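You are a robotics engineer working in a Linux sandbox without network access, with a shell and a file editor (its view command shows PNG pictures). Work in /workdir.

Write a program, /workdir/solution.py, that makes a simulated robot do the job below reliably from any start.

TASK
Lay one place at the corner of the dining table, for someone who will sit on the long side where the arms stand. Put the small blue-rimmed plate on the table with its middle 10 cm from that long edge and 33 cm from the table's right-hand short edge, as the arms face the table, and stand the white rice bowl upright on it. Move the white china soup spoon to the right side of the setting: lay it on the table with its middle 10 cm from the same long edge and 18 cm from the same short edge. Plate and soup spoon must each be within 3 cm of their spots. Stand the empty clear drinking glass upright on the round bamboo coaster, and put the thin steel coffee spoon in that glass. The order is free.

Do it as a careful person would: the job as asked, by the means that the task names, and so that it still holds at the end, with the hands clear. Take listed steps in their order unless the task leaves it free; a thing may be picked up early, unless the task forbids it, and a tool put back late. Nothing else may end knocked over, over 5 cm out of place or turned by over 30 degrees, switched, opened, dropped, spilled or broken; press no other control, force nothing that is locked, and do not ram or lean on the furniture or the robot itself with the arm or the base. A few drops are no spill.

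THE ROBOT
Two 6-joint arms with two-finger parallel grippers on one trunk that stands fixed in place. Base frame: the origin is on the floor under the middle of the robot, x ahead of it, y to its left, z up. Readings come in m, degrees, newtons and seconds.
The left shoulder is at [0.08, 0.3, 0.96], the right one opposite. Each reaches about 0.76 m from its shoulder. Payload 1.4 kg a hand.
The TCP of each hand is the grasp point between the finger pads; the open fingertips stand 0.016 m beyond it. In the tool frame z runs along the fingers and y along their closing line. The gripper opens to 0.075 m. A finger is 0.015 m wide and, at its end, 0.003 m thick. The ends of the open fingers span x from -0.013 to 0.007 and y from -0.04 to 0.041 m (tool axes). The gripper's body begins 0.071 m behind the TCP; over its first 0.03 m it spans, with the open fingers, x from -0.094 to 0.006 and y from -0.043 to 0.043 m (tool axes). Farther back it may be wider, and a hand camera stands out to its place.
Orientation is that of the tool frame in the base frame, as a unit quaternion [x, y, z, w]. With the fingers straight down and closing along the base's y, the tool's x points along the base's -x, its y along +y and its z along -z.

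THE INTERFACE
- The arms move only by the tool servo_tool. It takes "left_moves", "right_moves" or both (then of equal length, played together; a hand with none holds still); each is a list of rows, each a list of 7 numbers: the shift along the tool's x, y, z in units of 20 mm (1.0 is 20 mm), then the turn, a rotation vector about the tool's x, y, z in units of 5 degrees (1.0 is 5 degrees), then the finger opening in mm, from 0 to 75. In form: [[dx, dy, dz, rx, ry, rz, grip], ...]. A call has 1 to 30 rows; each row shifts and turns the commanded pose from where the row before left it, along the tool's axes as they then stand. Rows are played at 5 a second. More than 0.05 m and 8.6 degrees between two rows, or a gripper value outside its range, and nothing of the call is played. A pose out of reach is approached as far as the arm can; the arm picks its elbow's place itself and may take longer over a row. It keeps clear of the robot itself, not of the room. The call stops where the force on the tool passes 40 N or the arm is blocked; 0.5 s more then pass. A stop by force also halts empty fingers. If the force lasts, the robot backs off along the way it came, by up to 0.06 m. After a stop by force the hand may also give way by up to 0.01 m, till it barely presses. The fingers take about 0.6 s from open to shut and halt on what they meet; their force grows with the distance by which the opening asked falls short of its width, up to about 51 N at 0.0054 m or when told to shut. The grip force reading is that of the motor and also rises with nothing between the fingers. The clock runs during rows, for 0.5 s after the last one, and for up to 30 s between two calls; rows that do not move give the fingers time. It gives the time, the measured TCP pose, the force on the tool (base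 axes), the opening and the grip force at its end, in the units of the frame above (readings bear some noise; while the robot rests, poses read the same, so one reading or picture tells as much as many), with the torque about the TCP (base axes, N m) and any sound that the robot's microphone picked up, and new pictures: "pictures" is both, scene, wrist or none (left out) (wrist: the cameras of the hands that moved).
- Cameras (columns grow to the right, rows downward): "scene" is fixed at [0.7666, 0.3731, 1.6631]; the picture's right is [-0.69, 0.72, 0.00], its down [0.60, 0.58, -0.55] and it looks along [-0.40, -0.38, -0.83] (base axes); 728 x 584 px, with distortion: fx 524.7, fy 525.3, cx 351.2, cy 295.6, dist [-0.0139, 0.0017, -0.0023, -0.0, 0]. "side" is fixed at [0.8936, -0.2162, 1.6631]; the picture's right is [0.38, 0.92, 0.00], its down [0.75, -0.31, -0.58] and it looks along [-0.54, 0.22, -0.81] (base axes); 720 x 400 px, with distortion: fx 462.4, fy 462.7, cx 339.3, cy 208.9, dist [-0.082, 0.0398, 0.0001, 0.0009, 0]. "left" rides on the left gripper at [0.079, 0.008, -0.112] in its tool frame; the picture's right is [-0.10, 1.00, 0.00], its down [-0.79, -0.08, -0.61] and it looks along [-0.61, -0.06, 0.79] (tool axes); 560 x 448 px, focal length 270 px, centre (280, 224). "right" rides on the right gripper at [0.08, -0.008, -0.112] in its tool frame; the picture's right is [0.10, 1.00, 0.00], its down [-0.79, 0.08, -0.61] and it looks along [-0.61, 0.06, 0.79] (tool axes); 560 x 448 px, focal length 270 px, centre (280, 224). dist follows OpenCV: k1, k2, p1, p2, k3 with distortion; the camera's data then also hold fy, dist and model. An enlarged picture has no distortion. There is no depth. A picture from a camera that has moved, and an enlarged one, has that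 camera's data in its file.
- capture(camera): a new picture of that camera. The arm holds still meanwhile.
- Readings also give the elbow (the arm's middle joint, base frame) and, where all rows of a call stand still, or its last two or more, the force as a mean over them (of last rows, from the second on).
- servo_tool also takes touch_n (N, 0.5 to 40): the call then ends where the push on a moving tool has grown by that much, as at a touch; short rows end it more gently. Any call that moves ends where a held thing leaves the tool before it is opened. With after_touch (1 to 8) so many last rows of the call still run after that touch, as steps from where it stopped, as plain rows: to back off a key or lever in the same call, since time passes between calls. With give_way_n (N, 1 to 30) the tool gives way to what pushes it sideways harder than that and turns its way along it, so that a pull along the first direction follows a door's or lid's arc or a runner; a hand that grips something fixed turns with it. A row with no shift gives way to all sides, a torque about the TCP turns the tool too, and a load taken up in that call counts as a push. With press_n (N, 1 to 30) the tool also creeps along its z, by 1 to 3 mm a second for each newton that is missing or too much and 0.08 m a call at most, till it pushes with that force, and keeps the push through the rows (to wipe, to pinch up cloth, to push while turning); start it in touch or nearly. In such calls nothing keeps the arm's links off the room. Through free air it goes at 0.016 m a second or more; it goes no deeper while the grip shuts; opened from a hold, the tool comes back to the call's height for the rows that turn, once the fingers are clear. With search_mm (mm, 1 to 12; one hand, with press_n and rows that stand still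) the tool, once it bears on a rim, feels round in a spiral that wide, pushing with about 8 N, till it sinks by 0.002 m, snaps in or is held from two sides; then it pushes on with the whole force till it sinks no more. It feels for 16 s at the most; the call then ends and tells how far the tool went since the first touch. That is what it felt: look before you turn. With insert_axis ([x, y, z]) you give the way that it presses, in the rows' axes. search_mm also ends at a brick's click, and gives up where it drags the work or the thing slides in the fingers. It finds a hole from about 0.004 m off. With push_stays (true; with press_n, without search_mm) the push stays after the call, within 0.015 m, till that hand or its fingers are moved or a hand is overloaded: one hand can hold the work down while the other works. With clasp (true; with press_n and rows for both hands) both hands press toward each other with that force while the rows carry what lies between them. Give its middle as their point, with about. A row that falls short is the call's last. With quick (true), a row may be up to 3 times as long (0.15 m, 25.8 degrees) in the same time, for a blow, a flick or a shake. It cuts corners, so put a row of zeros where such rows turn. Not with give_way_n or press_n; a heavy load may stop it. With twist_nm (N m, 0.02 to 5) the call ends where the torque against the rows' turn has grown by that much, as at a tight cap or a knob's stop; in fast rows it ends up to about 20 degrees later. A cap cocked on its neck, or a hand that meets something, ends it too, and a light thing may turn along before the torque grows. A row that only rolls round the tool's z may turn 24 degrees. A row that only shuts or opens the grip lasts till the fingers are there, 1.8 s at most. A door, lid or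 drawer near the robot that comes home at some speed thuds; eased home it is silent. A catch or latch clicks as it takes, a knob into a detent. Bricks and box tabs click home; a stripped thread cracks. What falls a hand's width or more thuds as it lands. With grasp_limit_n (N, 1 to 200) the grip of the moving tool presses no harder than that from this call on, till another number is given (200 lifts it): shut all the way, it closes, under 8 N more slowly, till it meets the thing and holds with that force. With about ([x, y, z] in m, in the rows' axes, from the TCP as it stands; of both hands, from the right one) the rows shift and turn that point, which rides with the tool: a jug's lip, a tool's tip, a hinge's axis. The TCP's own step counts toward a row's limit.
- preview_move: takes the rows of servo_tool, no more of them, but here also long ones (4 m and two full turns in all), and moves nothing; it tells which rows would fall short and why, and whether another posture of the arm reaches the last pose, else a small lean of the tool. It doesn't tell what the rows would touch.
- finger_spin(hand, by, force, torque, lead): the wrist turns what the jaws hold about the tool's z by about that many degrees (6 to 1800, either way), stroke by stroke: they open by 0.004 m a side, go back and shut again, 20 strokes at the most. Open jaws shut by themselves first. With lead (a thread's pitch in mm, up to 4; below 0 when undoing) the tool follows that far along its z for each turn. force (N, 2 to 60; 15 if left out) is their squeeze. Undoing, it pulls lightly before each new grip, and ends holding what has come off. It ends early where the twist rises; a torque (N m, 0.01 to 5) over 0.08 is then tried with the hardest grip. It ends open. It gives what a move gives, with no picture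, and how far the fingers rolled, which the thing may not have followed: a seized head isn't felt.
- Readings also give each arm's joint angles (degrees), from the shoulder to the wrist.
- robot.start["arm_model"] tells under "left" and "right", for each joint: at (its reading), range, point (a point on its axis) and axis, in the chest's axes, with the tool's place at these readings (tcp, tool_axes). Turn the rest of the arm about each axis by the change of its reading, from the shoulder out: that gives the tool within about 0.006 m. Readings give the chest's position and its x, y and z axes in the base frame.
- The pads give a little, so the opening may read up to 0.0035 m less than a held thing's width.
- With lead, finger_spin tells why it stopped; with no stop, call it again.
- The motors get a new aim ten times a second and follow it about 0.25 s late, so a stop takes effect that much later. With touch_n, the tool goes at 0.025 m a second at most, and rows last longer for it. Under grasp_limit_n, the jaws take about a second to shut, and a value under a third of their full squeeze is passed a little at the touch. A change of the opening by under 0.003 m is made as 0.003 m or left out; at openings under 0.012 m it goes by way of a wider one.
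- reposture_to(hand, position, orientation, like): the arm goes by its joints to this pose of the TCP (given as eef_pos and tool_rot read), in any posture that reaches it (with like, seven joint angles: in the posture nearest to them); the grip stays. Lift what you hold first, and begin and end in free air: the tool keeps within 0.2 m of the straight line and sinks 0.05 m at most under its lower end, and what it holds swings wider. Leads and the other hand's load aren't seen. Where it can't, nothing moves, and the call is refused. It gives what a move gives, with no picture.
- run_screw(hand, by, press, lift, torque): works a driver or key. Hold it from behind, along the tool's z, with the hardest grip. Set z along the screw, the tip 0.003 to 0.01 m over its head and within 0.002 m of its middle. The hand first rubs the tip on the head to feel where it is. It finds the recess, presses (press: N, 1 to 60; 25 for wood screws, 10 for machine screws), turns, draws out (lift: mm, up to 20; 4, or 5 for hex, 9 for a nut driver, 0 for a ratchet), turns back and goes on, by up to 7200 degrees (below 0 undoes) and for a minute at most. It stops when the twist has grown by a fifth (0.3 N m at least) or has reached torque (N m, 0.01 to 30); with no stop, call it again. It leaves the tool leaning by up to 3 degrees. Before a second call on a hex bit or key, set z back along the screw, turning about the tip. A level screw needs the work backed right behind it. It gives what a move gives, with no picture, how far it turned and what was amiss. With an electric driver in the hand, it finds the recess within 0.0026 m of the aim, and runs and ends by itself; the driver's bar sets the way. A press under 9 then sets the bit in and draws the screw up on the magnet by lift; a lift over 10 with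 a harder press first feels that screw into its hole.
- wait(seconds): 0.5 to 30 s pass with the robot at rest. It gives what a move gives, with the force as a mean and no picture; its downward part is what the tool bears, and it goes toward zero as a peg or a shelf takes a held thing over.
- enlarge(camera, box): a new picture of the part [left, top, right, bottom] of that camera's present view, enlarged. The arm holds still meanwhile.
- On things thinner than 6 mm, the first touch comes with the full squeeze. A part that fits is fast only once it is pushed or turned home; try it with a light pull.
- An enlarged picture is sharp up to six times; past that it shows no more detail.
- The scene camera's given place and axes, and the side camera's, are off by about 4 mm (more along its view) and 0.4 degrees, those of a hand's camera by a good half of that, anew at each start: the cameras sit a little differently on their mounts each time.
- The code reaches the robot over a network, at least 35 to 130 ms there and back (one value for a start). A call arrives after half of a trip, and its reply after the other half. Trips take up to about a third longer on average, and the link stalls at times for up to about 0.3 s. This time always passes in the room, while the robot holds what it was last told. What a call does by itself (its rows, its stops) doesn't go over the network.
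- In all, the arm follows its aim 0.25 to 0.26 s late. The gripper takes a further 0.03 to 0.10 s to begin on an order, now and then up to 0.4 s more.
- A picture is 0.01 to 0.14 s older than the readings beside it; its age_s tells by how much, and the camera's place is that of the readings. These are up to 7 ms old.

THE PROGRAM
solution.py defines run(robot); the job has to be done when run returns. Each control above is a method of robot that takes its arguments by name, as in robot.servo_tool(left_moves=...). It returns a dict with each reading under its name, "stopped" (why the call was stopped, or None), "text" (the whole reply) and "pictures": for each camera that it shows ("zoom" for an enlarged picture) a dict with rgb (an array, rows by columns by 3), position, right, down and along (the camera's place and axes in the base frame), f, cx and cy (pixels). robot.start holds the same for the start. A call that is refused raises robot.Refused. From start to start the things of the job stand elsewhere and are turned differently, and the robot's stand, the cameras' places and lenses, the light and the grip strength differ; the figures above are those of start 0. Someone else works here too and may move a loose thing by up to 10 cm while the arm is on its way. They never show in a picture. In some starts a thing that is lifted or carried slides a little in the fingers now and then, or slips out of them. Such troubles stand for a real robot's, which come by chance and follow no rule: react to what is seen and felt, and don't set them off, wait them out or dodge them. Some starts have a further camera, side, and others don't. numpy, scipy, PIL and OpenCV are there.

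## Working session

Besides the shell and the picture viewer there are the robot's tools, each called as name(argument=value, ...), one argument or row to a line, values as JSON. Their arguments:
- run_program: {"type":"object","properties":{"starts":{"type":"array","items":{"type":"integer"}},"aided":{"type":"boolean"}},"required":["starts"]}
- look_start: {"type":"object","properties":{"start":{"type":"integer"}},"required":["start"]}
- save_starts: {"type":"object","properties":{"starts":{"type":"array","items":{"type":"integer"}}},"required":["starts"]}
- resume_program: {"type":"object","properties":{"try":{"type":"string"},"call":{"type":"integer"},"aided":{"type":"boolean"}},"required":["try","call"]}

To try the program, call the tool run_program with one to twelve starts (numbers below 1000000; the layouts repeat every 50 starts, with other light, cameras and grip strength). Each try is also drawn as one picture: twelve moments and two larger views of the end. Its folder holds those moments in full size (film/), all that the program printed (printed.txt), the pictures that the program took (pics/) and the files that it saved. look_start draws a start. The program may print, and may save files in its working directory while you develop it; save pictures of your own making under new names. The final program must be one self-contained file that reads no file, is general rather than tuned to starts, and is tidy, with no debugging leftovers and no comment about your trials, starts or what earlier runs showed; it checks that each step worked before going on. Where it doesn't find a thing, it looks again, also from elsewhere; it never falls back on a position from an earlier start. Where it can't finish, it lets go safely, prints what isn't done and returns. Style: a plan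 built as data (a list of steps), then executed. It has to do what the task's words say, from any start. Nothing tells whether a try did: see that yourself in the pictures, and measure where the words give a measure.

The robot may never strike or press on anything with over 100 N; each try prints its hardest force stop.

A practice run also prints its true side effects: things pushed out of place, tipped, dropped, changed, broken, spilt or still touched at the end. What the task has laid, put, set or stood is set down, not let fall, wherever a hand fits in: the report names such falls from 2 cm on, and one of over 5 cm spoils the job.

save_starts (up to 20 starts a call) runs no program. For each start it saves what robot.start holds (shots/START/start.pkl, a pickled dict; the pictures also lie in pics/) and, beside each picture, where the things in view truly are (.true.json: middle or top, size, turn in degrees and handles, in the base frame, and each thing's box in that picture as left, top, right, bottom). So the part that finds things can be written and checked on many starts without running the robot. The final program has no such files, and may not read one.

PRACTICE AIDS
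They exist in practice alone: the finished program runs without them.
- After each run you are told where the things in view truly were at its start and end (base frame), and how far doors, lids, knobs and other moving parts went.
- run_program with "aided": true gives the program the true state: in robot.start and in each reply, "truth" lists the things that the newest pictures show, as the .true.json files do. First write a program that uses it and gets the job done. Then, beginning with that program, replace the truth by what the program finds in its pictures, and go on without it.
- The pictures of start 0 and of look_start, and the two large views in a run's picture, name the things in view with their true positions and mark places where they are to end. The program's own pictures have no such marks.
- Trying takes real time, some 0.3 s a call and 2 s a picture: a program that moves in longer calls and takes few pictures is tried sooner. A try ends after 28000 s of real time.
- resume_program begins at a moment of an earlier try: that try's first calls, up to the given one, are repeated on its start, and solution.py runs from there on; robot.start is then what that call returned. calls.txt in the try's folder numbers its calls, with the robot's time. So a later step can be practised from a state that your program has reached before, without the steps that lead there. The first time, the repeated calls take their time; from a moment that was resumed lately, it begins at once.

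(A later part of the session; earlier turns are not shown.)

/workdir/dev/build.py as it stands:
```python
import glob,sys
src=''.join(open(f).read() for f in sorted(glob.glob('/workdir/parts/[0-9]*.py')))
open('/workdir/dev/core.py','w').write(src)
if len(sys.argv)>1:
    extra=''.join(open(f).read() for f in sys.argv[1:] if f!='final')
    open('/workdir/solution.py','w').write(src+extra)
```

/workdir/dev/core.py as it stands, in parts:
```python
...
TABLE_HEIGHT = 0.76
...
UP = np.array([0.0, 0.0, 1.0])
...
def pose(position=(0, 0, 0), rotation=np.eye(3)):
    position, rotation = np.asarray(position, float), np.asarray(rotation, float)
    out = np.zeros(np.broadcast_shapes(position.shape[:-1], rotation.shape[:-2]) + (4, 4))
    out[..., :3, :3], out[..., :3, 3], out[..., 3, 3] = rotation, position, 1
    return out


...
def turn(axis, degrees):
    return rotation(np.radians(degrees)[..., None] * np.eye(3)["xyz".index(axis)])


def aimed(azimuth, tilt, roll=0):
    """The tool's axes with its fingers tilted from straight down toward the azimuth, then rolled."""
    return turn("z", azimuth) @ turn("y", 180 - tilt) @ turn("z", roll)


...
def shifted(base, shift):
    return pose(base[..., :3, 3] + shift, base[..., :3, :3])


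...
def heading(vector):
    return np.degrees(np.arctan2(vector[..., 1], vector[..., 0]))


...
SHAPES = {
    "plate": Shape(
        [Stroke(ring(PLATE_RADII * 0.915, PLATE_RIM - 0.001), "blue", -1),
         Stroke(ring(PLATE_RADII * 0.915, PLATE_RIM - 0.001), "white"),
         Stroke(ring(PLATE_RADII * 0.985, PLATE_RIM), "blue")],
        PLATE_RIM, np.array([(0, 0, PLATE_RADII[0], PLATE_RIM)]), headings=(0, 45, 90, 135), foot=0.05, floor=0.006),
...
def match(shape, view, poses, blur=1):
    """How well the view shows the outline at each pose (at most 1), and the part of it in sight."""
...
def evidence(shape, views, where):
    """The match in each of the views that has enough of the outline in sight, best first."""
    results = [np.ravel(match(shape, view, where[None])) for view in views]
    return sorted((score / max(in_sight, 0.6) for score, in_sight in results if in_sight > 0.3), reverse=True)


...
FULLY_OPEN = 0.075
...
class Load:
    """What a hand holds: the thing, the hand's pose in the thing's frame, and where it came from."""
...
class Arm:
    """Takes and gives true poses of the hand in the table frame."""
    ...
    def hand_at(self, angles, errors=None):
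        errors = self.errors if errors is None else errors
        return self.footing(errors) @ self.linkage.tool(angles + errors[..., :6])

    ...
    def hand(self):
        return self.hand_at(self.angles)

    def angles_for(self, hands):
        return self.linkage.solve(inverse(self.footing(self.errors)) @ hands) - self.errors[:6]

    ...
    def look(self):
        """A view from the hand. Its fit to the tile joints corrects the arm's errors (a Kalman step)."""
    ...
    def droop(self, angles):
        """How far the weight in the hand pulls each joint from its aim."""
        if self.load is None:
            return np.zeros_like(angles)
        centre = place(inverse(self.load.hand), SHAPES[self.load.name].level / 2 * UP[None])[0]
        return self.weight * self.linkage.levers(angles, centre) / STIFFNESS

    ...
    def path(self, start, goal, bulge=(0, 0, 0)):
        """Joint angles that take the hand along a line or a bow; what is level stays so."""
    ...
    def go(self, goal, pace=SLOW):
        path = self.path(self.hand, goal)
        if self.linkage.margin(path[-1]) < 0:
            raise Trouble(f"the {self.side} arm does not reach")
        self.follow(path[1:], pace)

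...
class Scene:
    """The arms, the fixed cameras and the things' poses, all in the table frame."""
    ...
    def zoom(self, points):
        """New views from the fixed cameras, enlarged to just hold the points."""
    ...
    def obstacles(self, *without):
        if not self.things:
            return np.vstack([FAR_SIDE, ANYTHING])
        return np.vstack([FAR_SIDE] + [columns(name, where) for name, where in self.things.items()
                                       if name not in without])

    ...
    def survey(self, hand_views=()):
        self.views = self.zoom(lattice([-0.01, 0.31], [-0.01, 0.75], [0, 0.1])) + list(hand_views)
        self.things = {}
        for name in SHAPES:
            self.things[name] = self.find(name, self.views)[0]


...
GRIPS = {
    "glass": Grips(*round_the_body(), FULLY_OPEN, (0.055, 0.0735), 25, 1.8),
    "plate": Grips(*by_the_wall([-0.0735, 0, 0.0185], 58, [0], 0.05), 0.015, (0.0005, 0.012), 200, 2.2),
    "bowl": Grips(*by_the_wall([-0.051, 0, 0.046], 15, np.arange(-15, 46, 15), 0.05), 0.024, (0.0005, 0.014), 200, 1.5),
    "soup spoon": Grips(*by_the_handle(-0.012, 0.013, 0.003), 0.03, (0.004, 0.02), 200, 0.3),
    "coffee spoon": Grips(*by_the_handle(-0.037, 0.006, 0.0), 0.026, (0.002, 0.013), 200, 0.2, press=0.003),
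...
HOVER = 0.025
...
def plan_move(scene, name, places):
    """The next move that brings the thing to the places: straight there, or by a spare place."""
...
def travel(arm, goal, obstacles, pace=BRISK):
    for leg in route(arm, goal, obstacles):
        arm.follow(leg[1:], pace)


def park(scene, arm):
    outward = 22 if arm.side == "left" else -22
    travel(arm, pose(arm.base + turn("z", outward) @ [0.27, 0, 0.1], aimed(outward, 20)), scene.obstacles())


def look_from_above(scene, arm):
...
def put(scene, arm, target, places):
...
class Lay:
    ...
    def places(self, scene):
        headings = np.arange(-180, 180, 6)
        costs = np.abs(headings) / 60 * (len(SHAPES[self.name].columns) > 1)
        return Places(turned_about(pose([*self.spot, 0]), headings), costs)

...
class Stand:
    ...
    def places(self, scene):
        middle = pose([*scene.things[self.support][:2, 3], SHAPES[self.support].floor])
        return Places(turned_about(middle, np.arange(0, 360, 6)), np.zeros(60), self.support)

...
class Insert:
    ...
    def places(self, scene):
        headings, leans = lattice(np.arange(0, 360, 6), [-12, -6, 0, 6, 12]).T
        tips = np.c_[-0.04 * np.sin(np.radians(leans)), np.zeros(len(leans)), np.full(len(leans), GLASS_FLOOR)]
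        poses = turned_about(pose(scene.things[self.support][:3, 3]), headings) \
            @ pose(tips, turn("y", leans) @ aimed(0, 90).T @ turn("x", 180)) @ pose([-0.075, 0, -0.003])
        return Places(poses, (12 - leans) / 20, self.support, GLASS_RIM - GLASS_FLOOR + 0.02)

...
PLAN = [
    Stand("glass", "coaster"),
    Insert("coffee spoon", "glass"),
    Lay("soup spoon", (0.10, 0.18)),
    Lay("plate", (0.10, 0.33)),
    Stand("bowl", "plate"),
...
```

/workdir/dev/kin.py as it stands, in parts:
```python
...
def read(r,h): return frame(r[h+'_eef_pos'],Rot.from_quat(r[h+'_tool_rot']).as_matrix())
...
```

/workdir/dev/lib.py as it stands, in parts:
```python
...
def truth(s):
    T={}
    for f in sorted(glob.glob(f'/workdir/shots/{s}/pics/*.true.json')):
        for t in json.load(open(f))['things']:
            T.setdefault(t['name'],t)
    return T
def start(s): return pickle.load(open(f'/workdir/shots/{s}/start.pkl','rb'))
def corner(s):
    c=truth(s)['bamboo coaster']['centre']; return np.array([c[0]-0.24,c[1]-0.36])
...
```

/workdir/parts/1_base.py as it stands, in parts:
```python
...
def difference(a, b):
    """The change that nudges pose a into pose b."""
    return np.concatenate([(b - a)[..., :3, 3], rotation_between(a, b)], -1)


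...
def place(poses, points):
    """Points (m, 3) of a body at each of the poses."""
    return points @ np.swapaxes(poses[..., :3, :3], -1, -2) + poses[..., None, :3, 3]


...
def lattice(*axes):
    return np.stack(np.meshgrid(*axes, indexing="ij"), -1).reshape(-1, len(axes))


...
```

```bash
cd /workdir && python - <<'EOF'
s=open('/workdir/parts/9_job.py').read()
s=s.replace('''turn("y", leans) @ aimed(0, 90).T @ turn("x", 180))''','''turn("y", 90 + leans) @ turn("x", 180))''')
open('/workdir/parts/9_job.py','w').write(s)
EOF
python dev/build.py; cat > dev/t_plan.py <<'EOF'
import sys,time,types; sys.path.insert(0,'/workdir/dev')
import lib, core
from core import *
np.set_printoptions(precision=2,suppress=True,linewidth=200)
N={'plate':'small plate','bowl':'child rice bowl','coaster':'bamboo coaster','glass':'juice glass','soup spoon':'china spoon','coffee spoon':'coffee spoon'}
core.fit_mount=lambda v:v.pose
def fake(s):
    d=lib.start(s); c=lib.corner(s); T=lib.truth(s)
    sc=Scene.__new__(Scene); sc.robot=types.SimpleNamespace(start=d)
    sc.arms=[Arm(sc.robot,h,pose([*-c,-TABLE_HEIGHT])) for h in('left','right')]
    for a in sc.arms:
        def follow(path,pace,a=a): a.angles=path[-1]; a.top=max(getattr(a,'top',0),a.hand_at(path)[:,2,3].max())
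        a.follow=follow; a.look=lambda:None
    sc.things={}
    for a in sc.arms: look_from_above(sc,a)
    sc.things={n:pose([*(np.array(T[t]['centre'][:2])-c),0],turn('z',T[t]['yaw'])) for n,t in N.items()}
    return sc
def sim(sc,m):
    a=m.arm; g=GRIPS[m.name]; grip,out=g.hands[m.grip],g.exits[m.grip]
    travel(a,m.source@shifted(grip,out),sc.obstacles()); a.opening=g.opening
    a.go(shifted(m.source@grip,HOVER*UP)); a.load=Load(m.name,grip,out,m.source); del sc.things[m.name]; a.opening=g.widths[0]; a.top=0
    travel(a,shifted(m.target@grip,m.places.drop*UP),sc.obstacles()); top=a.top-(m.source@grip)[2,3]
    a.go(m.target@shifted(grip,out)); a.load=None; a.opening=FULLY_OPEN; sc.things[m.name]=m.target; park(sc,a)
    return top
if __name__=='__main__':
  for s in map(int,sys.argv[1:]) if sys.argv[1:] else range(40):
    t0=time.time(); line=f'{s:2d} '
    try:
        sc=fake(s)
        for st in PLAN:
            for k in range(3):
                pl=st.places(sc); m=plan_move(sc,st.name,pl)
                if m is None: line+=f'| {st.name[:6]} NONE '; break
                top=sim(sc,m); h=GRIPS[m.name].hands[m.grip]
                line+=f"| {st.name[:6]} {m.arm.side[0]} {m.cost:.1f} t{np.degrees(np.arccos(-h[2,2])):.0f} z{top*100:.0f} "+(f"h{heading(m.target[:3,0]):.0f} " if st.name=='soup spoon' else '')
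                if m.places is pl: break
                line+='RELAY '
    except Trouble as e: line+=f'TROUBLE {e}'
    print(line,f'{time.time()-t0:.0f}s',flush=True)
EOF
python dev/t_plan.py
```

```text
 0 | glass r 0.1 t50 z3 | coffee r 0.7 t10 z20 | soup s r 0.5 t25 z2 h12 | plate l 0.0 t58 z2 | bowl r 1.0 t15 z4  1s
 1 | glass r 0.1 t50 z7 | coffee r 0.3 t5 z21 | soup s r 0.5 t25 z3 h12 | plate l 0.0 t58 z2 | bowl r 1.0 t15 z4  1s
 2 | glass l 0.1 t50 z3 | coffee r 0.5 t10 z20 | soup s r 0.7 t30 z3 h18 | plate l 0.0 t58 z2 | bowl r 1.0 t15 z4  1s
 3 | glass l 0.1 t50 z3 | coffee l 2.0 t15 z20 | soup s r 0.8 t40 z3 h0 | plate r 0.0 t58 z2 | bowl r 1.0 t15 z4  1s
 4 | glass r 0.1 t50 z7 | coffee r 0.3 t0 z21 | soup s r 0.5 t25 z2 h12 | plate l 0.0 t58 z3 | bowl r 1.0 t15 z4  1s
 5 | glass r 0.1 t50 z7 | coffee r 2.0 t30 z21 | soup s r 1.1 t40 z2 h12 | plate l 0.0 t58 z3 | bowl r 1.0 t15 z4  1s
 6 | glass l 0.1 t50 z3 | coffee l 0.3 t0 z21 | soup s r 0.4 t30 z3 h0 | plate r 0.0 t58 z2 | bowl r 1.0 t15 z4  1s
 7 | glass l 0.1 t50 z3 | coffee r 0.4 t10 z20 | soup s l 0.6 t25 z3 h-6 | plate r 0.0 t58 z3 | bowl r 1.0 t15 z4  1s
 8 | glass l 0.1 t50 z3 | coffee r 0.3 t0 z21 | soup s r 0.0 t5 z3 h0 | plate l 0.0 t58 z3 | bowl r 1.0 t15 z4  1s
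 9 | glass l 0.1 t50 z3 | coffee r 2.9 t15 z21 | soup s r 0.8 t40 z3 h0 | plate l 0.0 t58 z2 | bowl r 1.0 t15 z4  1s
10 | glass l 0.1 t50 z3 | coffee r 1.4 t0 z3 RELAY | coffee r 0.3 t0 z21 | soup s r 1.1 t40 z2 h12 | plate l 0.0 t58 z3 | bowl r 1.0 t15 z4  1s
11 | glass r 0.1 t50 z3 | coffee r 0.3 t0 z21 | soup s r 1.0 t45 z3 h0 | plate l 0.0 t58 z2 | bowl r 1.0 t15 z4  0s
12 | glass r 0.1 t50 z3 | coffee l 0.3 t0 z21 | soup s r 1.1 t40 z3 h18 | plate r 0.0 t58 z2 | bowl r 1.0 t15 z4  1s
13 | glass r 0.1 t50 z3 | coffee r 1.4 t0 z2 RELAY | coffee r 0.3 t0 z21 | soup s r 0.4 t30 z3 h0 | plate l 0.0 t58 z3 | bowl r 1.0 t15 z4  2s
14 | glass r 0.1 t50 z3 | coffee r 1.4 t0 z2 RELAY | coffee r 0.3 t0 z21 | soup s r 0.2 t20 z3 h0 | plate l 0.0 t58 z2 | bowl r 1.0 t15 z4  2s
15 | glass r 0.1 t50 z3 | coffee r 0.5 t15 z20 | soup s r 0.6 t35 z3 h0 | plate l 0.0 t58 z3 | bowl r 1.0 t15 z4  1s
16 | glass l 0.1 t50 z3 | coffee r 0.7 t10 z20 | soup s r 0.0 t10 z3 h0 | plate r 0.1 t58 z3 | bowl r 1.0 t15 z4  1s
17 | glass r 0.1 t50 z3 | coffee r 0.3 t5 z21 | soup s r 1.0 t40 z2 h12 | plate l 0.0 t58 z3 | bowl r 1.0 t15 z4  1s
18 | glass l 0.1 t50 z3 | coffee r 1.3 t0 z2 RELAY | coffee r 0.3 t0 z21 | soup s r 0.3 t25 z3 h0 | plate l 0.0 t58 z3 | bowl r 1.0 t15 z4  2s
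19 | glass l 0.1 t50 z3 | coffee r 0.3 t5 z21 | soup s r 0.5 t30 z3 h6 | plate l 0.0 t58 z3 | bowl r 1.0 t15 z4  1s
20 | glass r 0.1 t50 z3 | coffee l 0.9 t25 z21 | soup s r 0.4 t30 z3 h0 | plate l 0.0 t58 z3 | bowl r 1.0 t15 z4  1s
21 | glass l 0.1 t50 z3 | coffee r 0.3 t0 z21 | soup s r 0.2 t20 z3 h0 | plate r 0.0 t58 z2 | bowl r 1.0 t15 z4  1s
22 | glass r 0.1 t50 z8 | coffee r 0.6 t15 z20 | soup s r 0.5 t15 z3 h24 | plate r 0.0 t58 z3 | bowl r 1.0 t15 z4  1s
23 | glass r 0.1 t50 z8 | coffee l 1.5 t20 z21 | soup s r 0.8 t30 z3 h18 | plate r 0.1 t58 z3 | bowl r 1.0 t15 z4  1s
24 | glass l 0.1 t50 z3 | coffee l 0.3 t0 z21 | soup s l 0.6 t25 z3 h-6 | plate r 0.0 t58 z2 | bowl r 1.0 t15 z4  1s
25 | glass r 0.1 t50 z3 | coffee r 2.9 t0 z2 RELAY | coffee l 0.3 t5 z21 | soup s r 0.1 t15 z3 h0 | plate r 0.0 t58 z3 | bowl r 1.0 t15 z4  1s
26 | glass l 0.1 t50 z3 | coffee r 0.3 t5 z21 | soup s r 0.4 t30 z3 h0 | plate l 0.1 t58 z2 | bowl r 1.0 t15 z4  1s
27 | glass r 0.1 t50 z3 | coffee r 0.3 t0 z21 | soup s r 1.1 t45 z3 h0 | plate l 0.0 t58 z3 | bowl r 1.0 t15 z4  1s
28 | glass l 0.1 t50 z3 | coffee l 0.3 t0 z21 | soup s r 0.5 t30 z3 h0 | plate r 0.0 t58 z2 | bowl r 1.0 t15 z4  1s
29 | glass l 0.1 t50 z3 | coffee l 1.0 t15 z20 | soup s r 1.2 t40 z3 h12 | plate l 0.0 t58 z3 | bowl r 1.0 t15 z4  1s
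30 | glass l 0.1 t50 z3 | coffee r 1.0 t15 z20 | soup s r 0.1 t15 z3 h0 | plate r 0.1 t58 z2 | bowl r 1.0 t15 z4  1s
31 | glass r 0.1 t50 z3 | coffee r 1.4 t0 z3 RELAY | coffee r 0.3 t0 z21 | soup s r 0.5 t30 z3 h0 | plate l 0.0 t58 z3 | bowl r 1.0 t15 z4  1s
32 | glass r 0.1 t50 z3 | coffee r 0.4 t10 z20 | soup s l 0.5 t25 z3 h-6 | plate r 0.0 t58 z2 | bowl r 1.0 t15 z4  1s
33 | glass r 0.1 t50 z3 | coffee r 0.4 t10 z21 | soup s r 2.8 t45 z3 h0 | plate l 0.0 t58 z3 | bowl r 1.0 t15 z4  1s
34 | glass l 0.1 t50 z3 | coffee r 1.8 t20 z21 | soup s r 0.3 t10 z3 h12 | plate l 0.1 t58 z3 | bowl r 1.0 t15 z4  1s
35 | glass r 0.1 t50 z4 | coffee r 0.3 t0 z21 | soup s r 0.3 t10 z2 h12 | plate l 0.0 t58 z3 | bowl r 1.0 t15 z4  1s
36 | glass r 0.1 t50 z3 | coffee l 0.3 t0 z21 | soup s r 1.1 t45 z2 h6 | plate r 0.0 t58 z2 | bowl r 1.0 t15 z4  1s
37 | glass r 0.6 t55 z8 | coffee r 2.5 t25 z21 | soup s r 1.5 t40 z2 h42 | plate l 0.0 t58 z2 | bowl r 1.0 t15 z4  1s
38 | glass l 0.1 t50 z3 | coffee r 0.4 t10 z20 | soup s l 0.2 t15 z3 h-6 | plate r 0.0 t58 z2 | bowl r 1.0 t15 z4  1s
39 | glass r 0.1 t50 z3 | coffee r 0.3 t0 z21 | soup s r 0.0 t5 z3 h0 | plate r 0.1 t58 z3 | bowl r 1.0 t15 z4  1s
```

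```bash
cd /workdir && cat > dev/x_log.py <<'EOF'


# ---- development logging (not part of the final program)
import pickle, sys, time, traceback
np.set_printoptions(precision=1, suppress=True, linewidth=220)
NAMES = {'plate':'small plate','bowl':'child rice bowl','coaster':'bamboo coaster','glass':'juice glass','soup spoon':'china spoon','coffee spoon':'coffee spoon'}
LOG = dict(views=[], sends=[], truth={}, n=0, t=0, corner=None, scene=None)
OUT = open('log.txt', 'w')
def say(*a): print(f"[{LOG['n']:3d} {LOG['t']:5.1f}]", *a, file=OUT, flush=True)
def callers(): return '<'.join([f.name for f in traceback.extract_stack()[::-1] if f.name not in ('callers', 'send', 'play', 'follow', 'call', '_send', '_init', 'wrapped', '_look', '_zoom')][:3])
class Spy:
    def __init__(s, robot): s._r = robot; s.start = robot.start; s.Refused = robot.Refused; s.take(robot.start)
    def take(s, r):
        LOG['t'] = r.get('t', LOG['t']); LOG['last'] = r
        th = r.get('truth') or []
        if isinstance(th, dict): th = th.get('things', [])
        for t in th: LOG['truth'][t['name']] = dict(t, n=LOG['n'])
    def __getattr__(s, k):
        def call(**a):
            LOG['n'] += 1; r = getattr(s._r, k)(**a); s.take(r); return r
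        return call
def true(name):
    t = LOG['truth'].get(NAMES[name])
    if not t or LOG['corner'] is None: return ''
    return f"true@{t['n']} {(np.array(t['centre']) - [*LOG['corner'], .76]) * 1e3} yaw {t['yaw']} tilt {t['tilt']} foot {(t['foot_top_z'][0]-.76)*1e3:.0f}"
def keep(tag, views):
    sc = LOG['scene']
    for v in views:
        LOG['views'].append(dict(tag=tag, n=LOG['n'], jpg=cv2.imencode('.png', v.rgb.astype(np.uint8))[1], pose=v.pose, focal=v.focal, centre=v.centre, clear=cv2.imencode('.png', v.clear.astype(np.uint8))[1],
            things=dict(sc.things) if sc else {}, truth=dict(LOG['truth']), hands={a.side: (a.hand, a.load and (a.load.name, a.load.hand), a.width) for a in sc.arms} if sc else {}))
def wrap(cls, name, after):
    f = getattr(cls, name) if cls else globals()[name]
    def wrapped(*a, **k):
        r = f(*a, **k); after(r, *a, **k); return r
    if cls: setattr(cls, name, wrapped)
    else: globals()[name] = wrapped
def _corner(r, *a):
    t = LOG['truth'].get('bamboo coaster'); LOG['corner'] = np.round(np.array(t['centre'][:2]) - [.24, .36], 2) if t else r; say('corner', r * 1e3, LOG['corner'] * 1e3)
wrap(None, 'find_corner', _corner)
wrap(Scene, '__init__', lambda r, s, *a: LOG.update(scene=s))
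def _follow(r, a, path, pace):
    miss = difference(a.hand_at(path[-1]), a.hand); f = LOG['last']
    LOG['sends'].append(dict(side=a.side, who=callers(), aim=a.aim, q=a.angles, lead=a.lead, sag=a.sag, droop=a.droop(a.angles), load=a.load and a.load.name, weight=a.weight, goal=path[-1], n=LOG['n']))
    say(a.side[0], callers(), 'at', a.hand[:3, 3] * 1e3, 'miss', miss[:3] * 1e3, np.degrees(miss[3:]), f'w {a.width*1e3:.1f}', 'F', f[a.side + '_ft_force'], *[f[k] for k in f if 'sound' in k or 'heard' in k])
wrap(Arm, 'follow', _follow)
wrap(Arm, 'grip', lambda r, a, o, **k: say(a.side[0], 'grip', o, f'w {a.width*1e3:.1f}', 'N', LOG['last'][a.side + '_gripper_force'], 'at', a.hand[:3, 3] * 1e3))
def _reg(r, *a): LOG['reg'] = r
wrap(None, 'register', _reg)
def _look(v, a):
    c, C, n = LOG['reg']; say(a.side[0], 'look', n, 'change', c[:3] * 1e3, np.degrees(c[3:]), 'sd', np.sqrt(np.diag(C))[:3] * 1e3); keep('look ' + callers(), [v])
wrap(Arm, 'look', _look)
wrap(Scene, 'zoom', lambda r, s, *a: keep('zoom ' + callers(), r))
def _survey(r, s, *a):
    for n, w in s.things.items(): say('  ', n, w[:3, 3] * 1e3, f'{heading(w[:3, 0]):.0f}', np.round(evidence(SHAPES[n], s.views, w), 2).tolist(), true(n))
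wrap(Scene, 'survey', _survey)
def _plan(m, s, name, pl):
    if m: say('PLAN', name, m.arm.side, f'cost {m.cost:.1f}', 'direct' if m.places is pl else 'RELAY', 'q', np.degrees(m.arm.angles_for(m.source @ GRIPS[name].hands[m.grip])), '->', np.degrees(m.arm.angles_for(m.target @ GRIPS[name].hands[m.grip])))
    else: say('PLAN', name, None)
wrap(None, 'plan_move', _plan)
def _refine(r, shape, views, start, *a):
    if 'find' not in callers() and 'listcomp' not in callers():
        n = [k for k in SHAPES if SHAPES[k] is shape][0]
        say('   refine', n, r[:3, 3] * 1e3, f'{heading(r[:3, 0]):.0f}', 'moved', (r - start)[:3, 3] * 1e3, np.round([match(shape, v, r[None]) for v in views][-1], 2).ravel().tolist(), true(n))
wrap(None, 'refine', _refine)
_run = run
def run(robot):
    try: _run(Spy(robot))
    finally: pickle.dump({k: LOG[k] for k in ('views', 'sends', 'corner')}, open('log.pkl', 'wb'))
EOF
cat > dev/x_run1.py <<'EOF'


def run(robot):
    scene = Scene(robot)
    for arm in scene.arms: park(scene, arm)
    scene.survey([v for arm in scene.arms for v in look_from_above(scene, arm)])
    for step in PLAN:
        for k in range(2):
            places = step.places(scene); move = plan_move(scene, step.name, places)
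            try:
                take(scene, move); put(scene, move.arm, move.target, move.places)
            except Trouble as e:
                print(step.name, e); say('TROUBLE', e); move.arm.look(); scene.zoom(place(move.arm.hand, lattice(*[[-0.08, 0.08]] * 3))); return
            park(scene, move.arm)
            scene.survey()
            if move.places is places: break
        if step.name == 'coffee spoon': scene.things['coffee spoon'] = pose([1, 1, 0])
EOF
python dev/build.py dev/x_run1.py dev/x_log.py
```

```text
(no output)
```

run_program(
  starts=[0],
  aided=true,
)

```text
start 0: the program ran to its end; ended at 183 s after 109 calls; force stops 0; side effects: none; picture: runs/007_start0/film.png
truly, at the start (base frame, m): small plate middle [0.565, 0.199, 0.771], turned 179.0 degrees; dining table top [0.495, 0.62, 0.76], turned 0.0 degrees; child rice bowl middle [0.582, -0.2, 0.788], turned 0.0 degrees; china spoon middle [0.38, 0.159, 0.769], turned 90.0 degrees; juice glass middle [0.454, -0.283, 0.803], turned -63.0 degrees; bamboo coaster middle [0.6, -0.02, 0.763], turned 0.0 degrees; coffee spoon middle [0.461, -0.122, 0.765], turned 103.0 degrees; mangosteen middle [0.71, -0.29, 0.782], turned 0.0 degrees; guava middle [0.71, -0.18, 0.793], turned 0.0 degrees; filled dough ball middle [0.715, 0.17, 0.78], turned 0.0 degrees; stone mortar middle [0.75, 0.33, 0.796], turned 0.0 degrees; tea cup middle [0.685, -0.04, 0.783], turned 80.0 degrees; tea cup middle [0.685, 0.03, 0.783], turned 0.0 degrees; table gas stove knob middle [0.735, 0.548, 0.808], turned to 0.0 degrees (shut 0.0, open 150.0); gas lock lever middle [0.766, 0.534, 0.853], turned to 90.0 degrees (shut 0.0, open 90.0)
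truly, at the end (base frame, m): small plate middle [0.47, -0.051, 0.771], turned 153.0 degrees; dining table top [0.495, 0.62, 0.76], turned 0.0 degrees; child rice bowl middle [0.585, -0.146, 0.788], turned 0.0 degrees; china spoon middle [0.463, -0.199, 0.769], turned 18.0 degrees; juice glass middle [0.603, -0.022, 0.809], turned -34.0 degrees; bamboo coaster middle [0.6, -0.02, 0.763], turned 0.0 degrees; coffee spoon middle [0.615, -0.011, 0.834], turned -149.0 degrees; guava middle [0.71, -0.18, 0.793], turned 0.0 degrees; mangosteen middle [0.71, -0.29, 0.782], turned 0.0 degrees; tea cup middle [0.685, -0.04, 0.783], turned 80.0 degrees; tea cup middle [0.753, -0.04, 0.783], turned 120.0 degrees; tea cup middle [0.685, 0.03, 0.783], turned 0.0 degrees; scale needle middle [0.841, -0.2, 0.872], turned to 0.2 degrees (shut 0.0, open 360.0); tea cup middle [0.753, 0.03, 0.783], turned 40.0 degrees; dial scale middle [0.93, -0.2, 0.846], turned -90.0 degrees; scale pan middle [0.93, -0.2, 0.967], slid to 0.0 (shut -0.002, open 0.022)
truly, parts that move: table gas stove knob turns from 0 (shut) to 150 (open) degrees: 0 at the start, 0 to 0 on the way, 0 at the end; gas lock lever turns from 0 (shut) to 90 (open) degrees: 90 at the start, 90 to 90 on the way, 90 at the end; scale needle turns from 0 (shut) to 360 (open) degrees: 0.2 at the start, 0.2 to 0.2 on the way, 0.2 at the end; scale pan slides from -2 (shut) to 22 (open) mm: 0 at the start, 0 to 0 on the way, 0 at the end
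bowl the bowl is not in the hand as it should be
```

```bash
cd /workdir && cut -c1-200 runs/007_start0/log.txt | grep -v "travel<look_from\|travel<park" | head -150
```

```text
[  0   0.0] corner [ 356. -384.] [ 360. -380.]
[  4   8.2] l look 274 change [ -9.  -11.   -2.8] [-0.3 -1.6  2.6] sd [0.5 0.5 0.5]
[  6  10.8] l look 170 change [-0.3  0.6 -1.3] [ 0.1 -0.1  0.1] sd [0.5 0.7 0.6]
[  9  16.7] r look 162 change [-4.8 -3.9  0.4] [ 0.7  0.5 -0.3] sd [0.8 0.6 0.9]
[ 11  19.2] r look 198 change [ 0.3 -1.1 -1.2] [-0.4  0.1 -0.2] sd [0.5 0.5 0.5]
[ 14  22.6]    plate [202.9 575.1   0. ] 141 [0.7, 0.62, 0.51, 0.47, 0.24] true@14 [205. 579.  11.] yaw 179.0 tilt 0 foot 0
[ 14  22.6]    bowl [219.5 180.5   0. ] 0 [0.93, 0.91, 0.91, 0.9, 0.86, 0.82] true@14 [222. 180.  28.] yaw 0.0 tilt 0 foot 0
[ 14  22.6]    coaster [239.7 359.5   0. ] 0 [0.79, 0.75, 0.71, 0.71, 0.68, 0.36] true@14 [240. 360.   3.] yaw 0.0 tilt 0 foot 0
[ 14  22.6]    glass [93.1 96.3  0. ] 0 [0.85, 0.66, 0.51, 0.42, 0.39] true@14 [94. 97. 43.] yaw -63.0 tilt 0 foot 0
[ 14  22.6]    soup spoon [ 20.5 538.3   0. ] 90 [0.98, 0.97, 0.96, 0.96] true@14 [ 20. 539.   9.] yaw 90.0 tilt 0 foot 0
[ 14  22.6]    coffee spoon [101.1 258.5   0. ] 103 [0.96, 0.95, 0.95, 0.95, 0.95, 0.91] true@14 [101. 258.   5.] yaw 103.0 tilt 0 foot 0
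[ 14  22.6] PLAN glass right cost 0.1 direct q [  3.6  18.3 145.8 -34.6  93.2   2.1] -> [27.4 51.  83.7 -5.3 88.3 -1.7]
[ 15  28.9] r _follow<travel<take at [32.  97.4 85.2] miss [ 0.5  1.1 -1.8] [-0.1  0.6  0.1] w 75.0 F [-0.6, 0.3, 4.0]
[ 16  28.9] r look 71 change [-2.4  0.1  1. ] [ 0.1  0.1 -0.1] sd [1.4 0.5 0.9]
[ 16  28.9]    refine glass [92.5 96.6  0. ] 0 moved [-0.6  0.3  0. ] [0.36, 1.0] true@16 [94. 97. 43.] yaw -63.0 tilt 0 foot 0
[ 17  30.0] r grip 0.075 w 75.0 N 0.0 at [27.9 97.2 84.3]
[ 18  32.0] r _follow<go<take at [50.7 97.5 66.7] miss [-1.6  0.8 -2.3] [-0.1  0.7 -0. ] w 75.0 F [-3.1, 0.7, 1.0]
[ 19  33.1] r _follow<go<settle at [52.9 96.  69.9] miss [ 0.6 -0.6  0.9] [ 0.  -0.3  0. ] w 75.0 F [4.6, 0.5, -1.4]
[ 20  35.3] r _follow<go<take at [84.1 95.2 41.3] miss [-0.4 -1.4 -0.7] [ 0.1 -0.2 -0.1] w 75.0 F [-3.2, -0.1, 2.2]
[ 21  36.5] r grip 0 w 68.3 N 24.7 at [85.1 95.8 42. ]
[ 22  38.6] r _follow<go<take at [87.4 96.  69.3] miss [ 2.9 -0.6  2.3] [ 0.3 -1.1 -0.3] w 68.3 F [-1.8, -1.0, -3.2]
[ 23  43.4] r _follow<travel<put at [236.3 355.1  77.6] miss [ 3.6 -0.4  4.6] [ 0.4 -0.6 -0.3] w 68.3 F [-6.7, -3.3, -1.4]
[ 24  43.4] r look 101 change [-1.3  0.3 -2.7] [-0.1  0.3  0.1] sd [0.9 0.4 0.5]
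[ 27  45.1] r _follow<go<settle at [231.8 355.2  71.2] miss [-0.9 -0.3 -1.8] [-0.2 -0.1  0.2] w 68.3 F [0.1, -0.9, -3.5]
[ 28  47.3] r _follow<go<put at [235.3 357.   47.5] miss [2.6 1.5 7.5] [ 0.5 -1.2 -0. ] w 68.3 F [-3.6, -2.3, 2.3]
[ 30  49.6] r grip 0.075 w 75.0 N 0.1 at [235.6 356.2  47.3]
[ 31  52.6] r _follow<go<put at [188.3 327.1  87.4] miss [-0.9 -2.3 -4.9] [-0.3  0.4  0.1] w 75.0 F [4.3, 3.4, -1.7]
[ 32  53.5] r grip 0.075 w 75.0 N 0.1 at [188.3 327.   87.4]
[ 35  57.7]    plate [206.9 575.5   0. ] 23 [0.56, 0.52] true@35 [205. 579.  11.] yaw 179.0 tilt 0 foot 0
[ 35  57.7]    bowl [220.8 180.5   0. ] 0 [0.96, 0.95] true@35 [222. 180.  28.] yaw 0.0 tilt 0 foot 0
[ 35  57.7]    coaster [241.2 359.5   0. ] 0 [0.55, 0.54] true@35 [240. 360.   3.] yaw 0.0 tilt 0 foot 0
[ 35  57.7]    glass [242.3 359.5   6. ] 0 [0.58, 0.53] true@35 [243. 358.  49.] yaw -34.0 tilt 0 foot 6
[ 35  57.7]    soup spoon [ 20.5 538.5   0. ] 90 [0.98, 0.96] true@35 [ 20. 539.   9.] yaw 90.0 tilt 0 foot 0
[ 35  57.7]    coffee spoon [101.5 258.3   0. ] 103 [0.97, 0.96] true@35 [101. 258.   5.] yaw 103.0 tilt 0 foot 0
[ 35  57.7] PLAN coffee spoon right cost 0.7 direct q [ 17.9  46.   86.2  47.7 100.4  94.9] -> [ 26.7  48.1 107.5 -64.7  87.2  -0.1]
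[ 36  63.3] r _follow<travel<take at [106.3 222.5  61.8] miss [-2.9 -1.5  0.2] [-0.   0.2  0. ] w 75.0 F [-3.8, -2.3, 0.3]
[ 37  63.3] r look 80 change [ 1.7 -0.8  0.9] [ 0.4 -0.3  0. ] sd [0.3 0.5 0.6]
[ 37  63.3]    refine coffee spoon [101.2 258.1   0. ] 103 moved [-0.3 -0.2  0. ] [0.56, 0.58] true@37 [101. 258.   5.] yaw 103.0 tilt 0 foot 0
[ 38  66.2] r grip 0.026 w 26.3 N 0.0 at [107.9 224.2  61.1]
[ 39  68.0] r _follow<go<take at [107.8 222.6  42.8] miss [-1.  -1.2 -0.8] [-0.1 -0.  -0.1] w 26.3 F [-0.5, 0.3, 1.5]
[ 40  69.7] r _follow<go<take at [107.9 224.   16. ] miss [-0.9  0.2  2.4] [0.  0.1 0.1] w 26.3 F [-0.2, -0.9, 4.3]
[ 41  70.9] r grip 0 w 5.9 N 50.9 at [108.8 224.2  15.9]
[ 42  73.1] r _follow<go<take at [107.2 222.2  38.2] miss [-1.6 -1.6 -3.4] [-0.2  0.7 -0.5] w 5.9 F [-0.8, 0.3, -2.9]
[ 43  74.4] r _follow<go<settle at [108.3 224.6  41.5] miss [-0.5  0.8 -0.1] [ 0.2 -0.1  0.7] w 5.9 F [5.0, 1.0, -1.6]
[ 44  76.7] r _follow<travel<put at [107.8 224.6 141.3] miss [-0.5  0.  -0.2] [-0.1  0.1  0.3] w 5.9 F [0.4, 0.3, -1.3]
[ 46  84.6] r _follow<travel<put at [242.1 361.7 224.2] miss [-1.3  1.6  2.6] [-0.1 -0.1  0.1] w 5.9 F [-4.0, -2.5, 1.6]
[ 47  84.6] r look 0 change [0. 0. 0.] [0. 0. 0.] sd [1.3 1.  1.2]
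[ 50  86.2] r _follow<go<settle at [244.2 360.1 226.3] miss [0.8 0.  4.8] [ 0.4 -0.9  0.1] w 5.9 F [-1.0, -0.8, 2.5]
[ 51  87.6] r _follow<go<settle at [243.2 359.6 219.3] miss [-0.2 -0.5 -2.2] [ 0.1  0.1 -0.3] w 5.9 F [0.3, 0.8, 1.1]
[ 52  91.1] r _follow<go<put at [243.7 361.5 123.5] miss [0.3 1.4 7. ] [ 0.2 -0.9  0. ] w 5.9 F [-3.1, -2.4, 3.6]
[ 54  93.7] r grip 0.026 w 25.8 N 0.0 at [244.2 360.9 124. ]
[ 55  96.0] r _follow<go<put at [206.3 338.1 129.9] miss [ 0.2 -0.8 -3.4] [-0.4  0.5 -0.2] w 25.8 F [2.7, 2.3, -2.8]
[ 56  97.8] r grip 0.075 w 74.5 N 0.0 at [205.9 338.3 128.6]
[ 59 102.0]    plate [206.9 575.5   0. ] 23 [0.56, 0.52] true@59 [205. 579.  11.] yaw 179.0 tilt 0 foot 0
[ 59 102.0]    bowl [220.8 180.5   0. ] 0 [0.96, 0.95] true@59 [222. 180.  28.] yaw 0.0 tilt 0 foot 0
[ 59 102.0]    coaster [241.2 359.5   0. ] 0 [0.53, 0.53] true@59 [240. 360.   3.] yaw 0.0 tilt 0 foot 0
[ 59 102.0]    glass [242.  358.3   6. ] 0 [0.58, 0.48] true@59 [243. 358.  49.] yaw -34.0 tilt 0 foot 6
[ 59 102.0]    soup spoon [ 20.5 538.5   0. ] 90 [0.98, 0.96] true@59 [ 20. 539.   9.] yaw 90.0 tilt 0 foot 0
[ 59 102.0]    coffee spoon [ 17.7 544.    0. ] -87 [0.55, 0.5] true@59 [255. 369.  74.] yaw -149.0 tilt 54 foot 10
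[ 59 102.0] PLAN soup spoon right cost 0.6 direct q [ 52.8  61.6  56.7  40.3  75.4 -34.8] -> [ 14.   29.6 117.3   7.5  88.7  -4.1]
[ 60 109.0] r _follow<travel<take at [ 21.  522.4  65. ] miss [ 0.6 -1.   0.4] [ 0.1 -0.2 -0. ] w 74.5 F [-5.4, -7.3, -0.1]
[ 61 109.0] r look 85 change [ 1.7 -0.7 -0.2] [-0.  -0.1 -0.2] sd [0.5 0.5 0.8]
[ 61 109.0]    refine soup spoon [ 20.5 538.    0. ] 90 moved [ 0.  -0.5  0. ] [0.96, 1.0] true@61 [ 20. 539.   9.] yaw 90.0 tilt 0 foot 0
[ 62 110.8] r grip 0.03 w 30.5 N 0.0 at [ 21.7 522.7  64.9]
[ 63 112.4] r _follow<go<take at [ 20.7 523.5  47.3] miss [0.1 0.6 0.7] [ 0.  -0.3  0.3] w 30.5 F [-5.8, -7.1, 2.1]
[ 64 114.2] r _follow<go<take at [ 21.1 523.   20.6] miss [0.5 0.1 1. ] [ 0.1  0.  -0.1] w 30.5 F [-1.5, -1.5, 1.1]
[ 65 115.3] r grip 0 w 11.2 N 50.7 at [ 20.9 522.8  20.1]
[ 66 117.5] r _follow<go<take at [ 18.9 521.8  40.2] miss [-1.6 -1.1 -4.5] [-0.3  0.3  0.2] w 11.2 F [-1.1, -1.8, -2.6]
[ 67 118.7] r _follow<go<settle at [ 21.3 522.3  43.8] miss [ 0.7 -0.6 -0.8] [-0.1  0.  -0.1] w 11.2 F [4.3, 4.5, -1.8]
[ 68 123.8] r _follow<travel<put at [ 87.2 175.9  44.2] miss [ 1.6  0.6 -0.4] [-0.  -0.1 -0.1] w 11.2 F [4.8, 1.2, -2.2]
[ 69 123.8] r look 166 change [ 0.5  1.1 -0. ] [ 0.1 -0.   0.1] sd [0.3 0.2 0.3]
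[ 72 126.3] r _follow<go<put at [ 88.  175.3  19.9] miss [ 2.4 -0.   8.2] [ 0.  -0.  -0.2] w 11.2 F [0.1, 0.9, 6.9]
[ 74 128.8] r grip 0.03 w 30.2 N 0.1 at [ 88.1 174.9  20.2]
[ 75 131.2] r _follow<go<put at [ 87.8 173.8  62.7] miss [-0.3 -1.2 -2.5] [-0.1  0.4 -0.1] w 30.2 F [0.8, 0.1, -4.8]
[ 76 132.8] r grip 0.075 w 74.5 N 0.0 at [ 87.7 174.1  62.3]
[ 79 136.0]    plate [206.9 575.5   0. ] 23 [0.56, 0.52] true@79 [205. 579.  11.] yaw 179.0 tilt 0 foot 0
[ 79 136.0]    bowl [220.8 180.5   0. ] 0 [0.94, 0.9] true@79 [222. 180.  28.] yaw 0.0 tilt 0 foot 0
[ 79 136.0]    coaster [241.2 359.5   0. ] 0 [0.53, 0.52] true@79 [240. 360.   3.] yaw 0.0 tilt 0 foot 0
[ 79 136.0]    glass [242.  358.5   6. ] 0 [0.56, 0.52] true@79 [243. 358.  49.] yaw -34.0 tilt 0 foot 6
[ 79 136.0]    soup spoon [102.6 181.2   0. ] 18 [0.9, 0.83] true@79 [103. 181.   9.] yaw 18.0 tilt 0 foot 0
[ 79 136.0]    coffee spoon [112.  179.7   0. ] -166 [0.55, 0.37] true@79 [255. 369.  74.] yaw -149.0 tilt 54 foot 10
[ 79 136.0] PLAN plate left cost 0.0 direct q [  6.7  42.3 141.2 -59.8  89.7  87.5] -> [ 36.3  42.8 138.  -57.3  90.   87.9]
[ 80 141.4] l _follow<travel<take at [ 91.2 589.3  43.4] miss [-0.6  0.  -1.6] [ 0.1  0.4 -0.1] w 75.0 F [-1.8, 1.8, 5.1]
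[ 81 141.4] l look 124 change [-0.5  0.2  0.1] [ 0.1  0.1 -0. ] sd [0.5 0.3 0.6]
[ 81 141.4]    refine plate [201.5 576.7   0. ] 101 moved [-5.4  1.2  0. ] [0.54, 1.0] true@81 [205. 579.  11.] yaw 179.0 tilt 0 foot 0
[ 82 143.1] l grip 0.015 w 15.4 N 0.1 at [ 90.7 588.3  43.2]
[ 83 144.6] l _follow<go<take at [102.5 589.6  31.6] miss [-0.8  1.1 -2.8] [0.3 0.6 0. ] w 15.4 F [-2.0, -1.1, 3.3]
[ 84 146.0] l _follow<go<settle at [102.7 587.5  34.5] miss [-0.6 -0.9  0.1] [-0.2  0.1 -0.4] w 15.4 F [2.2, -0.3, -3.5]
[ 85 147.9] l _follow<go<take at [129.7 583.9  19.9] miss [ 1.2 -1.5  1.4] [-0.4 -0.4 -0.1] w 15.4 F [-2.3, 0.9, 2.6]
[ 86 149.1] l grip 0 w 2.8 N 51.6 at [133.3 583.3  25. ]
[ 87 151.5] l _follow<go<take at [129.4 585.6  46.4] miss [0.9 0.2 2.9] [-0.1 -1.   0.1] w 2.8 F [1.7, -2.6, -5.8]
[ 88 155.4] l _follow<travel<put at [ 41.3 369.7  47.2] miss [ 0.8 -3.5  3.7] [-0.8 -0.5 -0.4] w 2.8 F [-2.4, 2.1, 0.2]
[ 89 155.4] l look 44 change [-0.1  0.4 -0.8] [ 0.2  0.  -0.1] sd [1.  0.6 0.9]
[ 92 157.1] l _follow<go<settle at [ 40.5 374.   43.7] miss [-0.   0.8  0.2] [ 0.  -0.1 -0. ] w 2.8 F [1.6, -0.5, -5.9]
[ 93 159.1] l _follow<go<put at [ 46.  368.9  23.8] miss [ 5.4 -4.4 13.3] [-1.7 -2.1  0.1] w 2.8 F [-1.7, 1.6, 3.1]
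[ 95 161.6] l grip 0.015 w 14.8 N 0.1 at [ 45.9 368.8  23.2]
[ 96 164.0] l _follow<go<put at [ 11.4 393.9  49.3] miss [-0.3  0.1 -0.4] [0.2 0.1 0. ] w 14.8 F [1.5, -0.9, -4.1]
[ 97 165.3] l grip 0.075 w 75.0 N 0.0 at [ 11.3 393.9  49.2]
[100 169.6]    plate [108.8 329.1   0. ] 71 [0.54, 0.52] true@100 [110. 329.  11.] yaw 153.0 tilt 0 foot 0
[100 169.6]    bowl [220.8 180.5   0. ] 0 [0.93, 0.9] true@100 [222. 180.  28.] yaw 0.0 tilt 0 foot 0
[100 169.6]    coaster [241.2 359.5   0. ] 0 [0.53, 0.52] true@100 [240. 360.   3.] yaw 0.0 tilt 0 foot 0
[100 169.6]    glass [243.5 357.7   6. ] 0 [0.54, 0.48] true@100 [243. 358.  49.] yaw -34.0 tilt 0 foot 6
[100 169.6]    soup spoon [102.7 181.2   0. ] 18 [0.9, 0.83] true@100 [103. 181.   9.] yaw 18.0 tilt 0 foot 0
[100 169.6]    coffee spoon [112.  179.7   0. ] -166 [0.55, 0.37] true@100 [255. 369.  74.] yaw -149.0 tilt 54 foot 10
[100 169.6] PLAN bowl right cost 1.0 direct q [  14.2   39.7   93.4   31.4   87.9 -100. ] -> [ 37.4  30.4 107.4  26.3  90.5 -89.1]
[101 176.6] r _follow<travel<take at [163.  154.8  94.9] miss [0.6 0.4 0.6] [ 0.1 -0.3 -0.2] w 74.5 F [-2.8, -0.4, 1.6]
[102 176.6] r look 112 change [ 0.3  0.6 -0.1] [0.  0.1 0. ] sd [0.6 0.4 0.4]
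[102 176.6]    refine bowl [220.5 180.2   0. ] 0 moved [-0.3 -0.3  0. ] [-0.05, 0.9] true@102 [225. 234.  28.] yaw 0.0 tilt 0 foot 0
[103 178.3] r grip 0.024 w 23.8 N 0.1 at [163.9 155.6  94.3]
[104 180.1] r _follow<go<take at [165.6 156.7  73.8] miss [-1.3  0.5 -1.2] [ 0.1  0.1 -0.1] w 23.8 F [-0.5, -1.5, 1.3]
[105 181.8] r _follow<go<take at [173.6 158.9  45.1] miss [-0.3 -0.6 -0.9] [ 0.   0.1 -0.1] w 23.8 F [-3.9, -1.5, 1.2]
[106 183.0] r grip 0 w 0.0 N 39.5 at [175.3 159.3  45.9]
[106 183.0] TROUBLE the bowl is not in the hand as it should be
[107 183.0] r look 99 change [ 0.4  0.3 -0.1] [0. 0. 0.] sd [0.6 0.3 0.3]
```

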